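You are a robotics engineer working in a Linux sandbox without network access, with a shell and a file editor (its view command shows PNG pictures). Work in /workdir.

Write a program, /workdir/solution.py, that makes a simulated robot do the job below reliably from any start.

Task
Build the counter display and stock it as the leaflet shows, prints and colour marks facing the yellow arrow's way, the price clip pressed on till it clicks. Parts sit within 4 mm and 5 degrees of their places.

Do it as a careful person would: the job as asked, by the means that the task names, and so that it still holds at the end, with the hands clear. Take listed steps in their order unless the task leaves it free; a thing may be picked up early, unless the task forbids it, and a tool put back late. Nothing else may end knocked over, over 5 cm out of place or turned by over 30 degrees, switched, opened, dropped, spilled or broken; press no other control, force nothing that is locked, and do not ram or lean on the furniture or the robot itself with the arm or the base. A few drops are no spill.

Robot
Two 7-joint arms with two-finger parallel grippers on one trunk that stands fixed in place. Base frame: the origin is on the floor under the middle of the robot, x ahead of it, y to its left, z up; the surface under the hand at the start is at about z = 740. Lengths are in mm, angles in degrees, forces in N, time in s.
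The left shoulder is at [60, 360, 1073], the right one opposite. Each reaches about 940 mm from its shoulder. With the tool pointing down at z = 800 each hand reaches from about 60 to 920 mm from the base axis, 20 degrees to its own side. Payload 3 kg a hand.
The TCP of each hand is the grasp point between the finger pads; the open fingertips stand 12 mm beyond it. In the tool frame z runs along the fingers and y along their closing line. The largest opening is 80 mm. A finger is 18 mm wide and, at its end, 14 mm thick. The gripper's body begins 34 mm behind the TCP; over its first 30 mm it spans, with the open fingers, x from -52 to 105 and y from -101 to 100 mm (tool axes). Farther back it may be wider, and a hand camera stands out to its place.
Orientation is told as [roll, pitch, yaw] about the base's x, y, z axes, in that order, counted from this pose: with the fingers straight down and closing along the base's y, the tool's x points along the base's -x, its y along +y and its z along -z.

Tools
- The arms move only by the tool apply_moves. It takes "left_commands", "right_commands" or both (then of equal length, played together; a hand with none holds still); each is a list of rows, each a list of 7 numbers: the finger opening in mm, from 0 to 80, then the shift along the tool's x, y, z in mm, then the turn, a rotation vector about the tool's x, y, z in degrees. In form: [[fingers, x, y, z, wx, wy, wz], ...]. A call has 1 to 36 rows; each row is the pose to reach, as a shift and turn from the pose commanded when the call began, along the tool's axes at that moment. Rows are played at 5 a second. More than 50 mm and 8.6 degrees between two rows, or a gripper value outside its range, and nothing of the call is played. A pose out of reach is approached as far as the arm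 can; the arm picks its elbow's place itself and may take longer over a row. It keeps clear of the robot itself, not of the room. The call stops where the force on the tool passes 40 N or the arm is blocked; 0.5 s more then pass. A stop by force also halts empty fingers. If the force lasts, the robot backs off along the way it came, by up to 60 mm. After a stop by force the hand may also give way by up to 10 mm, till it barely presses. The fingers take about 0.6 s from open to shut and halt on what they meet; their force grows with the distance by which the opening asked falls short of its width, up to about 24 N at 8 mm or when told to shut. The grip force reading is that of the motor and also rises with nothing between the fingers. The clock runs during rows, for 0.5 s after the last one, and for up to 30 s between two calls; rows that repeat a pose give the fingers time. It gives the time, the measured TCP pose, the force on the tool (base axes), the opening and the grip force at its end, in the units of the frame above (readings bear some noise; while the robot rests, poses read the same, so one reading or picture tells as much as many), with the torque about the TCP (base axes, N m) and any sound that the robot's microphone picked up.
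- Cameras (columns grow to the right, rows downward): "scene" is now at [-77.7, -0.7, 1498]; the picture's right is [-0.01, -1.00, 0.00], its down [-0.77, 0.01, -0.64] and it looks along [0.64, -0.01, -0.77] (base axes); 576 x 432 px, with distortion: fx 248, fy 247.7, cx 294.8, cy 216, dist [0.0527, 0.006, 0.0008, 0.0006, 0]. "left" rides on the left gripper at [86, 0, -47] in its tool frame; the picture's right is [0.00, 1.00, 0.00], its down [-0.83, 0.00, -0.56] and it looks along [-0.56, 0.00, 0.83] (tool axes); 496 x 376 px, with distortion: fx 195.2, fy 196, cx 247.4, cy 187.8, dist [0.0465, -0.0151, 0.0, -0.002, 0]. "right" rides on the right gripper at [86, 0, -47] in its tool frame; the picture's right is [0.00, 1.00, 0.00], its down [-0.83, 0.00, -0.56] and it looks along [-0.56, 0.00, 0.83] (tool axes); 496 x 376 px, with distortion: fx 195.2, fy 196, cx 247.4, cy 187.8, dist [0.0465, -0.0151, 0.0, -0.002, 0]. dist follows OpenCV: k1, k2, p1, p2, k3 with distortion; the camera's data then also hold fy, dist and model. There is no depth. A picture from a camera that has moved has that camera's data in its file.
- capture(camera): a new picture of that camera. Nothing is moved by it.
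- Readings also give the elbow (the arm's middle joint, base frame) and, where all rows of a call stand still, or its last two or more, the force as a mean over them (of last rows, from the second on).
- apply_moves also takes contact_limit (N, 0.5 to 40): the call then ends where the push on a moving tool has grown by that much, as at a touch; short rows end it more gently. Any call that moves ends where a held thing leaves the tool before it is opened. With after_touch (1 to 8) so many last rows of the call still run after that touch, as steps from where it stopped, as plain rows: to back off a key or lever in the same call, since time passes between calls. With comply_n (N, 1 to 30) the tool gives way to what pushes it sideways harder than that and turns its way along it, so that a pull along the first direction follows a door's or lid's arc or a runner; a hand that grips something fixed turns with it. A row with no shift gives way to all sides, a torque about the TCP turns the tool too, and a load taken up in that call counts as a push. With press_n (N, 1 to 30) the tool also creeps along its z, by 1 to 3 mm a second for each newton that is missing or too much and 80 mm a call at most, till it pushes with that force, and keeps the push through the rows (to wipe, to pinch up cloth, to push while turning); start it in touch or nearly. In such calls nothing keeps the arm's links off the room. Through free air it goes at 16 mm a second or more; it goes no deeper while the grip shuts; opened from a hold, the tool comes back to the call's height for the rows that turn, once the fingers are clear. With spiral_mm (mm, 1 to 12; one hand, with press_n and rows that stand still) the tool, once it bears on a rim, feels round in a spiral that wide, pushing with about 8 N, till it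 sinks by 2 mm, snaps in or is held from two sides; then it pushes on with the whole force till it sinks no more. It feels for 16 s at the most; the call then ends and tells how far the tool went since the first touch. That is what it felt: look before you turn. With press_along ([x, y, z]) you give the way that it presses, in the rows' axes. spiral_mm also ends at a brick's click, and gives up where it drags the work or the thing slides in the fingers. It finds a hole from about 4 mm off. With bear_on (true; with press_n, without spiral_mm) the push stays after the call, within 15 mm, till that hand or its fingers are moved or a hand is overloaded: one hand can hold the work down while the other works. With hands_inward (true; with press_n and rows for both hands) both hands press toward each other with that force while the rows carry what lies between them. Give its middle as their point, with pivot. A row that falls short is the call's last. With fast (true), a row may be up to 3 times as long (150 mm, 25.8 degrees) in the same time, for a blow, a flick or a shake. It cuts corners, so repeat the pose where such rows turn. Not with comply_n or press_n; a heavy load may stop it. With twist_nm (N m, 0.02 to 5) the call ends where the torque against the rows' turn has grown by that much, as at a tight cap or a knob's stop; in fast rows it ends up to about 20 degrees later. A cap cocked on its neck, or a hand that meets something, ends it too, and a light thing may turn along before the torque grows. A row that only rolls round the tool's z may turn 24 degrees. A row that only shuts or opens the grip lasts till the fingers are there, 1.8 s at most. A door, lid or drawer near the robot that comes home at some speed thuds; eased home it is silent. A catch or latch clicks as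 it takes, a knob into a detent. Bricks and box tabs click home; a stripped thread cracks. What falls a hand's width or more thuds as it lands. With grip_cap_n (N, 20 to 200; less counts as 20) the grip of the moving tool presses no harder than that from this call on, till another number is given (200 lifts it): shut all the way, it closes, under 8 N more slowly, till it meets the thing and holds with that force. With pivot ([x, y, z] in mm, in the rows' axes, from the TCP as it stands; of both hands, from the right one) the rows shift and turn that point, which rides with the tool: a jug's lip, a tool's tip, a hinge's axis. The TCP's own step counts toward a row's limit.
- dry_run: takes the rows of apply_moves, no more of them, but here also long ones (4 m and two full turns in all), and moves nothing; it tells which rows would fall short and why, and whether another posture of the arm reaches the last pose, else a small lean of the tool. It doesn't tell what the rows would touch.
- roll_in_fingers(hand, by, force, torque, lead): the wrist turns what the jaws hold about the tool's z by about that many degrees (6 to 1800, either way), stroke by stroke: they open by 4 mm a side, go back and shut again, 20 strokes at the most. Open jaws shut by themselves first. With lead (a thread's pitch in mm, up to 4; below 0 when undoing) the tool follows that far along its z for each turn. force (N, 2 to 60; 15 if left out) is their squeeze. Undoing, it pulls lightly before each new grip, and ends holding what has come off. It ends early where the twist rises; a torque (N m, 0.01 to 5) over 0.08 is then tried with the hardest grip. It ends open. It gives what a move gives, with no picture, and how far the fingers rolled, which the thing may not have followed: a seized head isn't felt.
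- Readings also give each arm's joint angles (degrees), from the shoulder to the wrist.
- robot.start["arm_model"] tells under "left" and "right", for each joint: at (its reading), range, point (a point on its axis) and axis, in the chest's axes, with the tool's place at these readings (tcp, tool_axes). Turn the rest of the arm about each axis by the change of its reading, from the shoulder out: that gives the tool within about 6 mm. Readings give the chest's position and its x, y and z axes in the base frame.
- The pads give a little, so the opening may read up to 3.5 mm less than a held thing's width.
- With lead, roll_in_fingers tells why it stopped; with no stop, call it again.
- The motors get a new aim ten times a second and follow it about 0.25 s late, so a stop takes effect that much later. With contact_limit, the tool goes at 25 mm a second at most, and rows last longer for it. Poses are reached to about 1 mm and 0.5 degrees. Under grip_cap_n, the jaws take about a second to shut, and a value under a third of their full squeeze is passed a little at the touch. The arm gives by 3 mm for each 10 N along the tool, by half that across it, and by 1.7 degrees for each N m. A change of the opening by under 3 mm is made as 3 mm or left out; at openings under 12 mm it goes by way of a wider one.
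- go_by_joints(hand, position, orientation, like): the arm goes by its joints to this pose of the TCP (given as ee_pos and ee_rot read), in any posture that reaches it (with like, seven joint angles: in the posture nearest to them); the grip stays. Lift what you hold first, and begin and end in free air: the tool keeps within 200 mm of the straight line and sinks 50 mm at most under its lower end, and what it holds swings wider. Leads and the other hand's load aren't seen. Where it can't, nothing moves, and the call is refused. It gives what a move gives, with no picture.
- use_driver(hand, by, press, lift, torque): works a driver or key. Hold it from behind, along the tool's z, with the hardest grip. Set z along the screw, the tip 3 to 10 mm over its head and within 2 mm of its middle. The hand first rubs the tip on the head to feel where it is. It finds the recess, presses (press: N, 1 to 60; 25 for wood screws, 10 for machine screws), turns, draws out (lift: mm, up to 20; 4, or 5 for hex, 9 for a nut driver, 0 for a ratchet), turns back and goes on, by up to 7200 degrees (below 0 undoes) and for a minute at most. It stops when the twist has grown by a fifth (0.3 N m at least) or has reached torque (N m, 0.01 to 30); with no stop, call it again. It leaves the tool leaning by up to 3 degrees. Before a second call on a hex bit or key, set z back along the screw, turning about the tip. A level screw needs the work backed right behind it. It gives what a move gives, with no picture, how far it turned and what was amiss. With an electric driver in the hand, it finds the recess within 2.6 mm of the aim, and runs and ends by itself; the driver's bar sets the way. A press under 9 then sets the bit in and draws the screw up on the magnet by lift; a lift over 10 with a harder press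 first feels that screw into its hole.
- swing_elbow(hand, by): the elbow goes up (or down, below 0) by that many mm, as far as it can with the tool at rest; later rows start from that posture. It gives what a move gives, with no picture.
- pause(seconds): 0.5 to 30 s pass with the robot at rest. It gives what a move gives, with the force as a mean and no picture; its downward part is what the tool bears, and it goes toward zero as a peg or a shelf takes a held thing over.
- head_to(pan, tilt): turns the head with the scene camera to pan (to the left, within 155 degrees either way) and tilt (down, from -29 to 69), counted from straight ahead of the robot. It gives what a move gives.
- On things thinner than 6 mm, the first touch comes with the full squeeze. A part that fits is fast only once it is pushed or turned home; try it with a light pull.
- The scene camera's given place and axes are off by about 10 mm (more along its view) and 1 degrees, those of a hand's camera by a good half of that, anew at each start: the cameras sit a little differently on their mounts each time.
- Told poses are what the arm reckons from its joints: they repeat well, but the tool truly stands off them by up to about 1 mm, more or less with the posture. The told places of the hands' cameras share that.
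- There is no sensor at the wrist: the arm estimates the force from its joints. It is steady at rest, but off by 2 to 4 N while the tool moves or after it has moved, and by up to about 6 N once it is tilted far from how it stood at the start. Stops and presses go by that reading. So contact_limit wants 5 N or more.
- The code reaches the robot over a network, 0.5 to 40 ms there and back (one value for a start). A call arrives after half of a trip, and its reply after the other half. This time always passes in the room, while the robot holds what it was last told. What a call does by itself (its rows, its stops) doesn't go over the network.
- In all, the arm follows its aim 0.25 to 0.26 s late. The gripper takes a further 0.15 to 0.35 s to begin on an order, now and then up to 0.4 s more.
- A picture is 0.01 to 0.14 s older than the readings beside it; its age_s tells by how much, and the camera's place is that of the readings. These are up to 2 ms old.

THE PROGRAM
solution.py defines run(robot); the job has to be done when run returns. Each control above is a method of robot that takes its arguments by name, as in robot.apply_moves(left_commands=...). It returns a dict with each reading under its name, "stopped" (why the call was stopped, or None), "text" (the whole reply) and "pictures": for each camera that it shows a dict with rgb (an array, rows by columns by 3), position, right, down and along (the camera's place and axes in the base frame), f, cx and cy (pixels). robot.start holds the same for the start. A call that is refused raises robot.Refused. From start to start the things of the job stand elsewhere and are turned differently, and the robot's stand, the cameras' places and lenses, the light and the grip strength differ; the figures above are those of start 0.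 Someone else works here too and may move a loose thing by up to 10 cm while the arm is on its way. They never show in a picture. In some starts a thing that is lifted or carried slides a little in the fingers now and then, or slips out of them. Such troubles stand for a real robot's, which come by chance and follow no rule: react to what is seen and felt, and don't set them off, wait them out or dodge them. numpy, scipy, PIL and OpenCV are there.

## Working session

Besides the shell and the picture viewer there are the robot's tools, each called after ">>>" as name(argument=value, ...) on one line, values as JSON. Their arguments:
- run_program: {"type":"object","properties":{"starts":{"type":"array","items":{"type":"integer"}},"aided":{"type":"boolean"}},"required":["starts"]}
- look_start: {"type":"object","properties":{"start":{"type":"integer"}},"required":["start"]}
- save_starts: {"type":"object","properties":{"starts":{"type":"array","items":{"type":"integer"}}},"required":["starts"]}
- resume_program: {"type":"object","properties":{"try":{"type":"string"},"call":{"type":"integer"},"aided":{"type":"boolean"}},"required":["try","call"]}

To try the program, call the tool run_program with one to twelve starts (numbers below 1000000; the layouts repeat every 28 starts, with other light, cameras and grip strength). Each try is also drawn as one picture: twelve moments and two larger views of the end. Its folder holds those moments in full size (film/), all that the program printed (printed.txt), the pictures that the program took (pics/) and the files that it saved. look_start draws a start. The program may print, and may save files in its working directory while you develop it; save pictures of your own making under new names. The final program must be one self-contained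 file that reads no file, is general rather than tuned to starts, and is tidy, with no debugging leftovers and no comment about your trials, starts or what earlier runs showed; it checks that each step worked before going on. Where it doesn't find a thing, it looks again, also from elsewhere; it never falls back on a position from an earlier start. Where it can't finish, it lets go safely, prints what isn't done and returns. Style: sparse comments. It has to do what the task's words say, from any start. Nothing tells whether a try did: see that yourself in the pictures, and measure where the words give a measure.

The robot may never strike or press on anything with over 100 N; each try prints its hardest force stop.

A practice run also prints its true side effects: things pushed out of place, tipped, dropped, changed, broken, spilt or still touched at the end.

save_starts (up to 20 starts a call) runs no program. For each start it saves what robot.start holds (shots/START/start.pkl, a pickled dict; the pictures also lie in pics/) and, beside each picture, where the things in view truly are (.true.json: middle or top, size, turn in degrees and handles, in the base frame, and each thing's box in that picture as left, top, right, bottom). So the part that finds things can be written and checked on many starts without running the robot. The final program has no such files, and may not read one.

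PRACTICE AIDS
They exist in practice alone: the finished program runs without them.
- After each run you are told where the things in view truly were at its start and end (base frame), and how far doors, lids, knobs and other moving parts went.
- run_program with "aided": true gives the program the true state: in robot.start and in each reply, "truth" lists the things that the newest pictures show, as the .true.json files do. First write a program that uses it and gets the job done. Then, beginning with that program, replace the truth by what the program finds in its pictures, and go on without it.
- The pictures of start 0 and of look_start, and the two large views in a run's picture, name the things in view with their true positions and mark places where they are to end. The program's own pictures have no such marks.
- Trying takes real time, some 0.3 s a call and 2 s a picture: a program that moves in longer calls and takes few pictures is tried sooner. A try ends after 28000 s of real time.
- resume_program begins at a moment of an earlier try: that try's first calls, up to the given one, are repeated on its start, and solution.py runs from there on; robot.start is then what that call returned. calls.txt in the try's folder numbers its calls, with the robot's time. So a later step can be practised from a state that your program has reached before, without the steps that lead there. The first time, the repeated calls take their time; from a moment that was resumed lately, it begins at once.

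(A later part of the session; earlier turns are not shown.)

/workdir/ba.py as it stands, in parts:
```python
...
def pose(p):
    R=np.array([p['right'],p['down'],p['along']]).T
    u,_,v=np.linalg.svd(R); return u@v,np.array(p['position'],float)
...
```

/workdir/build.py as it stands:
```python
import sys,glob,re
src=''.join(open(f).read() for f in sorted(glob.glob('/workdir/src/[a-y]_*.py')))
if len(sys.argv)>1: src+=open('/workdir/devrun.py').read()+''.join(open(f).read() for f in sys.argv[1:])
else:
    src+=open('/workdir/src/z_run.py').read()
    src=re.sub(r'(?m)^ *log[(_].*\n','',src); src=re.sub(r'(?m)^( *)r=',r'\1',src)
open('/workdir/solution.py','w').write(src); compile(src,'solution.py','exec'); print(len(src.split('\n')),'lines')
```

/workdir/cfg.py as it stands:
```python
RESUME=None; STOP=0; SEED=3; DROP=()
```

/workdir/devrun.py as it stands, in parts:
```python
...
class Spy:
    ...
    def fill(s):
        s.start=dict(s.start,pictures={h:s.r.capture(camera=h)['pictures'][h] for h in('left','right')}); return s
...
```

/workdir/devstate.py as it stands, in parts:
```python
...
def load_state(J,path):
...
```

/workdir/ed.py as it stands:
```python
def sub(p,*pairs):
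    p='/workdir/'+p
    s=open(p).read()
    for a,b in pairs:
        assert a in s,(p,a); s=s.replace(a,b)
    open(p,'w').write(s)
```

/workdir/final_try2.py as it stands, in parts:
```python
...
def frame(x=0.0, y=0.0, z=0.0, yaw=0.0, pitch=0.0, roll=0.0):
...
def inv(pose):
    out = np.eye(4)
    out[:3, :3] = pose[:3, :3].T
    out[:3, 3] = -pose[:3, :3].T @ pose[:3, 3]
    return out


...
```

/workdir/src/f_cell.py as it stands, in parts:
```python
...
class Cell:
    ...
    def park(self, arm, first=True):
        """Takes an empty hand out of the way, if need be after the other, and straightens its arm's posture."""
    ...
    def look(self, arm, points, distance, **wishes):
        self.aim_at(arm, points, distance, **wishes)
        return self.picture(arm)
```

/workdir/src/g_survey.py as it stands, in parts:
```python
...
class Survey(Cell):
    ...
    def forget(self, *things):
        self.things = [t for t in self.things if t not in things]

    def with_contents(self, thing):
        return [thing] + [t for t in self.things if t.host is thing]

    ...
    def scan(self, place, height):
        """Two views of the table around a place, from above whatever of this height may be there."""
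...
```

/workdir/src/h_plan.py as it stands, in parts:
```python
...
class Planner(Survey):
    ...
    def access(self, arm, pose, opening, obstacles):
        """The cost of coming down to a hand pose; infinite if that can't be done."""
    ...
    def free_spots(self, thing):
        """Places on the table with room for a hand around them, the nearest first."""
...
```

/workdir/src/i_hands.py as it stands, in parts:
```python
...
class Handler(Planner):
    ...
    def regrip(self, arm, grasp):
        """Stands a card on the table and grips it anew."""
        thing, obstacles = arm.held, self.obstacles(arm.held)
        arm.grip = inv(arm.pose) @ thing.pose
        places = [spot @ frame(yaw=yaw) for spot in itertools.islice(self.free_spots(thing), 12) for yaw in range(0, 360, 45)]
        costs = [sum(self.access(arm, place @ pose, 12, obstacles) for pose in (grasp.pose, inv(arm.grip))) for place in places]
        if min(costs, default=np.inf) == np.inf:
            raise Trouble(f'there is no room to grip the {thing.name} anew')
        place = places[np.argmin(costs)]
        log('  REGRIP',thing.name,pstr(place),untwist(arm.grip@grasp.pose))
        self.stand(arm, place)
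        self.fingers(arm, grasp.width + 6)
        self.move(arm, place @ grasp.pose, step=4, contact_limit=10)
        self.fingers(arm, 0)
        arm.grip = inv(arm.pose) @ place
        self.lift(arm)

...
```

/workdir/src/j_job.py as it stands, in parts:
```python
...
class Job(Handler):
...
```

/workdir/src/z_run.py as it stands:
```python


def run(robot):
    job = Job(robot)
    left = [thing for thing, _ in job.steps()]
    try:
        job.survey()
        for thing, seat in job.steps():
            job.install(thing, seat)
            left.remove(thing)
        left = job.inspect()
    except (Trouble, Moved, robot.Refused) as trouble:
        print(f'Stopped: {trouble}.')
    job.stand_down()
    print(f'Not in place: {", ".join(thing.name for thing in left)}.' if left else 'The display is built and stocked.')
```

```bash
cd /workdir; tail -28 /tmp/bash_jobs.1000/bfe95e549c31/stdout | cut -c1-150; python - <<'E'
from ed import sub
sub('src/i_hands.py',('''        places = [spot @ frame(yaw=yaw) for spot in itertools.islice(self.free_spots(thing), 12) for yaw in range(0, 360, 45)]
        costs = [sum(self.access(arm, place @ pose, 12, obstacles) for pose in (grasp.pose, inv(arm.grip))) for place in places]
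''','''        spots = itertools.islice(self.free_spots(thing), 12)
        places = [spot @ frame(yaw=yaw) for spot in spots for yaw in range(0, 360, 45)]
        costs = [sum(self.access(arm, place @ pose, 12, obstacles) for pose in (grasp.pose, inv(arm.grip)))
                 for place in places]
'''))
E
```

```text
030_start32 !!clip:notseen(look_for<install) l1 l0 Hl5+l4 r2 r1 r22+r1 r1 r0 r1 r2 r1 !!yellow serum:notseen(look_for<install) l2 l2 l3 l0 l1 79s
034_start5 Hl4+l1 l1 l1 Hl5+l4 r2 r0 r22+r1 r1 r0 r0 r1 r1 r0 r2 r1 r4 l0 r2 81s
030_start34 Hl9+l5 l1 l0 l6 r2 r0 r22+r1 r3 r1 r1 r1 r1 r1 r2 r2 r4 l0 l6+l2 52s
028_start7 Hl15+r3?u l2 l0 l6 r2 r1 l22+l1 l4 l1 l2 l4 l2 l2 l7+r2 l5 r5+r2 l3 l7+r3 71s
029_start8 Hl5+l1 l3 l0 l6 r2 r3 r22+r1 r6 r1 r1 r2 r1 r1 l3 l2 r2 l1 l1 50s
030_start37 Hr15+l6 l4 l1 l11 r2 r1 r22+l1 l3 l2 l2 r4 r2 l2 l4+r1 l4 l10 r3 l4 48s
030_start11 Hr8+l2 l2 l1 r5 r2 r1 r22+r1 r0 l2 l3 r3 r2 l3 l7 l4 r5 r2 r2 52s
034_start10 r11+l6 l1 l1 Hl13+l10 r2 r1 l22+l1 l3 l1 l1 l3 l2 l1 l9 r4 r9+r3 l4 r4 88s
029_start12 Hl7+l1 l1 l0 l6 r2 r1 r22+r1 r6 r1 r1 r2 r1 r1 l3 l2 l4 l1 l2 50s
029_start13 l4+l3 l1 l0 Hl6+l6 r2 r0 r22+r1 r0 r1 r1 r1 r1 r1 l3 l2 r1 l0 l1 78s
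028_start14 Hl16+l4 l1 l1 l6 r2 r2 r22+r1 r2 r1 r2 l3 r2 r6 l3 l4+l2 r3 l2 l2 47s
Trying again, as notseen.
Trying again, as notseen.
029_start15 l5+l3 l6 l1 Hl8+r7 r2 r1 r22+l1 r6 l1 l2 l4 r2 !!yellow serum:notseen(look_for<install) l9 r7+r3 r6+r1 l1 l6 79s
029_start16 l8+l3 l1 l0 Hl5+l5 r2 r0 r22+r1 r2 r1 r1 r2 r1 r2 l3 l2 r6 l0 l2 72s
025_start17 l10+l4 l1 l0 Hl6+l5 r2 r0 r22+r1 r2 r1 r1 r2 r1 r2 l3 l2 r2 l0 l2 70s
033_start18 l6+l3 l2 l1 Hl6+l5 r2 r0 r22+r1 r4 r2 l2 r2 r1 r2 l6 l4 l4+r1 l0 l7 74s
033_start19 Hl6+l2 l1 l0 l6 r2 r1 l22+l1 r4 l1 r1 l2 r1 l1 l4 l2 r2 l1 l2 47s
033_start21 l5+l4 l1 l0 Hl6+l6 r2 r1 r22+r1 r1 l1 l1 l3 r2 l1 l5 l3 r2 l0 l2 86s
Trying again, as NOWAY yellow lip balm.
Trying again, as notseen.
033_start20 r6 l1 l1 Hl7+r6 r2 r21+r1 r23+r1 r3 l1 l2 r5 l3 l2 r6+r3 l3 !!yellow lip balm:notseen(look_for<install) l0 r2 133s
033_start22 Hl4+l1 l2 l0 l5 r2 r1 r23+l2 r2 l3 l1 r2 r2 l1 r2 r2 r2 l0 l9+l5 53s
028_start23 Hl17+l5 l4 l1 l7 r2 r1 l2 l4 r1 l2 l3 l3 r2 l5 l3 r5 r4 r3 48s
033_start24 Hr8+l2 l4 l1 l5 r2 r1 r22+r1 r2 l2 l3 r3 r2 r3 l6 l6 r4 r2 r2 47s
033_start25 Hr9+l2 l3 l1 l6 r2 r0 r22+r1 r1 l2 l2 r3 r2 l2 l7 l3 r4 l2 l2 52s
034_start27 Hr8+l1 l4 l1 l5 r2 r0 r22+r1 r2 r1 r1 r2 r1 r5 l4 l3 r6 l2 r6 53s
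034_start26 l4+l4 l1 l0 Hl5+l5 r2 r1 r22+r2 r2 l1 r1 r2 r1 r1 l2 r3 r4 l0 l1 94s
```

```bash
cd /workdir; cat > x6.py <<'E'
def run(robot):
    J=Job(Spy(robot).fill()); wedge=abs(J.right.joints[2])>100
    load_state(J,'/workdir/runs/'+('029_start15/state_14.pkl' if wedge else '030_start11/state_3.pkl'))
    for a in J.arms: a.aim,a.moves,a.asked=a.pose,0,80 if a.opening>5 else 0
    M=(frame(407,63,740,-1) if wedge else frame(433.6,-33,740,-97.7))@inv(J.base.pose)
    for t in J.with_contents(J.base): t.pose=M@t.pose
    if wedge: J.look(J.right,J.part['green lip balm'].corners,150,dip=45)
    else: J.forget(J.brace); J.scan(np.array([520.,-30]),110)
    for a in J.arms: J.park(a); print(a.name,a.pose[:3,3],a.joints)
E
python build.py cfg.py devstate.py x6.py; ls runs/029_start15/state_14.pkl
```

```text
2788 lines
runs/029_start15/state_14.pkl
```

>>> resume_program(try="042_start123", call=208)

```text
start 123: the program ran to its end; ended at 408 s after 27 calls; force stops 0; side effects: none; picture: runs/046_start123/film.png
truly, at the start (base frame, mm): display base middle [406.0, -47.0, 758.0], turned -97.0 degrees; stepped wing middle [401.0, 307.0, 849.0], turned -89.0 degrees; stepped wing middle [401.0, 272.0, 849.0], turned -89.0 degrees; back brace middle [402.0, 202.0, 777.0], turned 1.0 degrees; header card middle [401.0, 237.0, 799.0], turned 1.0 degrees; round topper middle [322.0, 146.0, 785.0], turned 1.0 degrees; lip balm tier middle [512.0, -360.0, 762.0], turned -90.0 degrees; lip balm carton middle [318.0, -360.0, 785.0], turned -90.0 degrees; lip balm carton middle [318.0, -248.0, 785.0], turned -90.0 degrees; lip balm carton middle [361.0, -538.0, 776.0], turned -52.0 degrees; serum tier middle [578.0, -360.0, 762.0], turned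 -90.0 degrees; serum bottle middle [318.0, -416.0, 788.0], turned -90.0 degrees; serum bottle middle [376.0, -393.0, 788.0], turned -90.0 degrees; serum bottle middle [318.0, -304.0, 788.0], turned -90.0 degrees; cream tier middle [446.0, -360.0, 762.0], turned -90.0 degrees; cream carton middle [489.0, -535.0, 782.0], turned 60.0 degrees
truly, at the end (base frame, mm): display base middle [434.0, -32.0, 758.0], turned -98.0 degrees; stepped wing middle [431.0, -144.0, 844.0], turned -98.0 degrees; stepped wing middle [470.0, 78.0, 854.0], turned -97.0 degrees; back brace middle [562.0, -29.0, 848.0], turned -82.0 degrees; header card middle [301.0, 233.0, 799.0], turned 1.0 degrees; round topper middle [322.0, 143.0, 785.0], turned 1.0 degrees; lip balm tier middle [512.0, -360.0, 762.0], turned -90.0 degrees; lip balm carton middle [318.0, -360.0, 785.0], turned -90.0 degrees; lip balm carton middle [318.0, -248.0, 785.0], turned -90.0 degrees; lip balm carton middle [361.0, -538.0, 776.0], turned -52.0 degrees; serum tier middle [578.0, -360.0, 762.0], turned -90.0 degrees; serum bottle middle [318.0, -416.0, 788.0], turned -90.0 degrees; serum bottle middle [376.0, -393.0, 788.0], turned -90.0 degrees; serum bottle middle [318.0, -304.0, 788.0], turned -90.0 degrees; cream tier middle [446.0, -360.0, 762.0], turned -90.0 degrees; cream carton middle [489.0, -535.0, 782.0], turned 60.0 degrees
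left [ 430.3  570.6 1140.4] [-58.7 -26.3  24.9 132.5  11.6  72.2 -39.6]
right [ 430.4 -570.2 1139.9] [-39.4 -24.1   8.5 133.    3.8  70.9 -33. ]
```

>>> resume_program(try="042_start127", call=612)

```text
start 127: the program ran to its end; ended at 1069 s after 77 calls; force stops 0; side effects: none; picture: runs/047_start127/film.png
truly, at the start (base frame, mm): display base middle [411.0, 61.0, 758.0], turned -1.0 degrees; stepped wing middle [433.0, 422.0, 849.0], turned -104.0 degrees; stepped wing middle [425.0, 390.0, 849.0], turned -104.0 degrees; back brace middle [407.0, 322.0, 777.0], turned -14.0 degrees; header card middle [416.0, 356.0, 799.0], turned -14.0 degrees; round topper middle [316.0, 288.0, 785.0], turned -14.0 degrees; lip balm tier middle [486.0, -255.0, 762.0], turned -91.0 degrees; lip balm carton middle [292.0, -252.0, 785.0], turned -91.0 degrees; lip balm carton middle [230.0, -244.0, 776.0], turned -83.0 degrees; lip balm carton middle [290.0, -364.0, 785.0], turned -91.0 degrees; serum tier middle [552.0, -257.0, 762.0], turned -91.0 degrees; serum bottle middle [291.0, -308.0, 788.0], turned -91.0 degrees; serum bottle middle [349.0, -286.0, 788.0], turned -91.0 degrees; serum bottle middle [293.0, -196.0, 788.0], turned -91.0 degrees; cream tier middle [420.0, -254.0, 762.0], turned -91.0 degrees; cream carton middle [268.0, -439.0, 782.0], turned -135.0 degrees
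truly, at the end (base frame, mm): display base middle [407.0, 63.0, 758.0], turned -1.0 degrees; stepped wing middle [519.0, 74.0, 844.0], turned -1.0 degrees; stepped wing middle [296.0, 77.0, 844.0], turned -1.0 degrees; back brace middle [408.0, 158.0, 812.0], turned -1.0 degrees; header card middle [319.0, 380.0, 799.0], turned -14.0 degrees; round topper middle [316.0, 288.0, 785.0], turned -14.0 degrees; lip balm tier middle [407.0, 7.0, 793.0], turned -1.0 degrees; lip balm carton middle [341.0, 9.0, 822.0], turned -1.0 degrees; lip balm carton middle [230.0, -244.0, 776.0], turned -83.0 degrees; lip balm carton middle [290.0, -364.0, 785.0], turned -91.0 degrees; serum tier middle [406.0, 57.0, 829.0], turned -1.0 degrees; serum bottle middle [341.0, 58.0, 861.0], turned -174.0 degrees; serum bottle middle [407.0, 57.0, 861.0], turned -162.0 degrees; serum bottle middle [473.0, 56.0, 861.0], turned 134.0 degrees; cream tier middle [408.0, 105.0, 865.0], turned -1.0 degrees; cream carton middle [342.0, 106.0, 900.0], turned -1.0 degrees
left [ 430.7  569.5 1140.7] [  6.8 -28.5 -30.9 132.7 -15.   72.5 -16.9]
right [ 429.1 -570.1 1139.9] [-28.5 -23.9  -1.  133.1  -0.4  70.9 -29. ]
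```

```bash
cd /workdir && cat cfg.py && ls && wc -l src/*.py && cat build.py && cat x3.py && cat devstate.py | head -60
```

```text
RESUME=None; STOP=0; SEED=3; DROP=()
an.py
ba.py
base0.py
build.py
cal0.pkl
cfg.py
cross_all.txt
dev.py
devrun.py
devstate.py
ed.py
fallen.py
final_try1.py
final_try2.py
fp.py
kin.py
kk.sh
last.py
layouts.txt
lg.sh
lint.py
meas.py
o0.txt
o1.txt
o2.txt
pics
replay.py
runs
shots
solution.py
src
src_bak1
src_bak2
src_bak3
src_bak4
start0
surveys.txt
t1.pkl
t1.py
t10.py
t11.py
t12.py
t13.py
t14.py
t15.py
t16.py
t17.py
t18.py
t19.py
t2.py
t20.py
t21.py
t22.py
t23.py
t24.py
t25.py
t26.py
t27.py
t28.py
t29.py
t3.py
t30.py
t31.py
t32.py
t33.py
t34.py
t35.py
t36.py
t37.py
t38.py
t39.py
t4.py
t40.py
t41.py
t42.py
t43.py
t44.py
t45.py
t46.py
t47.py
t48.py
t49.py
t5.py
t50.py
t51.py
t52.py
t53.py
t54.py
t55.py
t6.py
t7.py
t8.py
t9.py
tools.py
v
why.py
x1.py
x2.py
x3.py
x4.py
x5.py
x6.py
xb.py
xd.py
xs.py
   264 src/a_geom.py
   160 src/b_models.py
   290 src/c_vision.py
   188 src/d_search.py
   125 src/e_arm.py
   294 src/f_cell.py
   479 src/g_survey.py
   330 src/h_plan.py
   325 src/i_hands.py
   268 src/j_job.py
    15 src/z_run.py
  2738 total
import sys,glob,re
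src=''.join(open(f).read() for f in sorted(glob.glob('/workdir/src/[a-y]_*.py')))
if len(sys.argv)>1: src+=open('/workdir/devrun.py').read()+''.join(open(f).read() for f in sys.argv[1:])
else:
    src+=open('/workdir/src/z_run.py').read()
    src=re.sub(r'(?m)^ *log[(_].*\n','',src); src=re.sub(r'(?m)^( *)r=',r'\1',src)
open('/workdir/solution.py','w').write(src); compile(src,'solution.py','exec'); print(len(src.split('\n')),'lines')
def run(robot):
    J=Job(Spy(robot).fill() if RESUME else Spy(robot))
    try:
        if RESUME: load_state(J,'/workdir/runs/%s/state_%d.pkl'%RESUME); J.robot.n+=2
        else: J.survey()
        for i,(thing,seat) in enumerate(J.steps()):
            if RESUME and i<RESUME[1]: continue
            if i>STOP: break
            save_state(J,i); log('== step',i,thing.name,'call',J.robot.n)
            J.install(thing,seat)
        else:
            save_state(J,50); log('== step 50 inspect call',J.robot.n)
            log('NOTE inspect',[t.name for t in J.inspect()])
            J.stand_down(); log('DONE')
    except Exception as e: log('FAIL',repr(e),' < '.join('%s:%d'%(f.name,f.lineno) for f in traceback.extract_tb(e.__traceback__)[::-1])); save_state(J,99)
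import os,traceback
def save_state(J,tag):
    st=dict(bench=J.bench.pose,table=J.table,n=J.robot.n,np=J.robot.np,things=[(t.name,t.pose,t.host and t.host.name,t.play,t.sure,t.askew) for t in J.things],arms=[(a.mount,a.camera,a.asked,a.aim,a.moves) for a in J.arms],
            last={k:v for k,v in J.robot.last.items() if k not in('pictures','truth')},model=J.robot.start['arm_model'],held=[(a.held and a.held.name,a.grip,getattr(a,'width',0)) for a in J.arms],
            over=[(v.image,v.pose) for v in getattr(J,'overviews',[])])
    _pk.dump(st,open('state_%s.pkl'%tag,'wb'))
def load_state(J,path):
    st=_pk.load(open(path,'rb'))
    for n,p,h,pl,*su in st['things']: J.put(J.part[n],p,h and J.part[h],pl); J.part[n].sure,J.part[n].askew=(su+[False,False])[:2]
    L=J.part['leaflet']
    if L.pose[2,2]>.99: L.pose=L.pose@frame(0,0,5,roll=-30.7)
    for a,s in zip(J.arms,st['arms']): a.mount,a.camera,a.asked,a.aim,a.moves=s
    J.robot.n=st['n']; J.overviews=[]; J.bench.pose=frame(*J.tray.pose[:2,3]-[228,0],TABLE); J.table=ConvexHull(np.maximum(st["table"].points,[J.tray.pose[0,3]-208,-np.inf]))
    for a,(im,p) in zip(J.arms,st['over']):
        v=View(J.robot.start['pictures'][a.name],a.name,np.eye(4),[],J.table); v.image,v.pose=im,p; J.overviews.append(v)

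_sight=Job.sight
def _sight2(J,arm,hosts,views):
    d=dict(np=J.robot.np,nv=len(views),cams=[v.camera for v in views],arm=arm.name,held=arm.held.name,hosts=[h.name for h in hosts],grip=arm.grip,poses=[a.pose for a in J.arms],joints=[a.joints for a in J.arms],
        things=[(t.name,t.pose,t.host and t.host.name,t.play) for t in J.things],shape=(arm.held.shape.high-arm.held.shape.low)/(arm.held.usual.high-arm.held.usual.low))
    r=_sight(J,arm,hosts,views); d['after']={t.name:t.pose for t in J.things}
    _pk.dump(d,open('sight_%03d.pkl'%d['np'],'wb')); return r
Job.sight=_sight2
```

```bash
cd /workdir && echo "RESUME=None; STOP=99; SEED=3; DROP=()" > cfg.py && python build.py cfg.py devstate.py x3.py
```

```text
2794 lines
```

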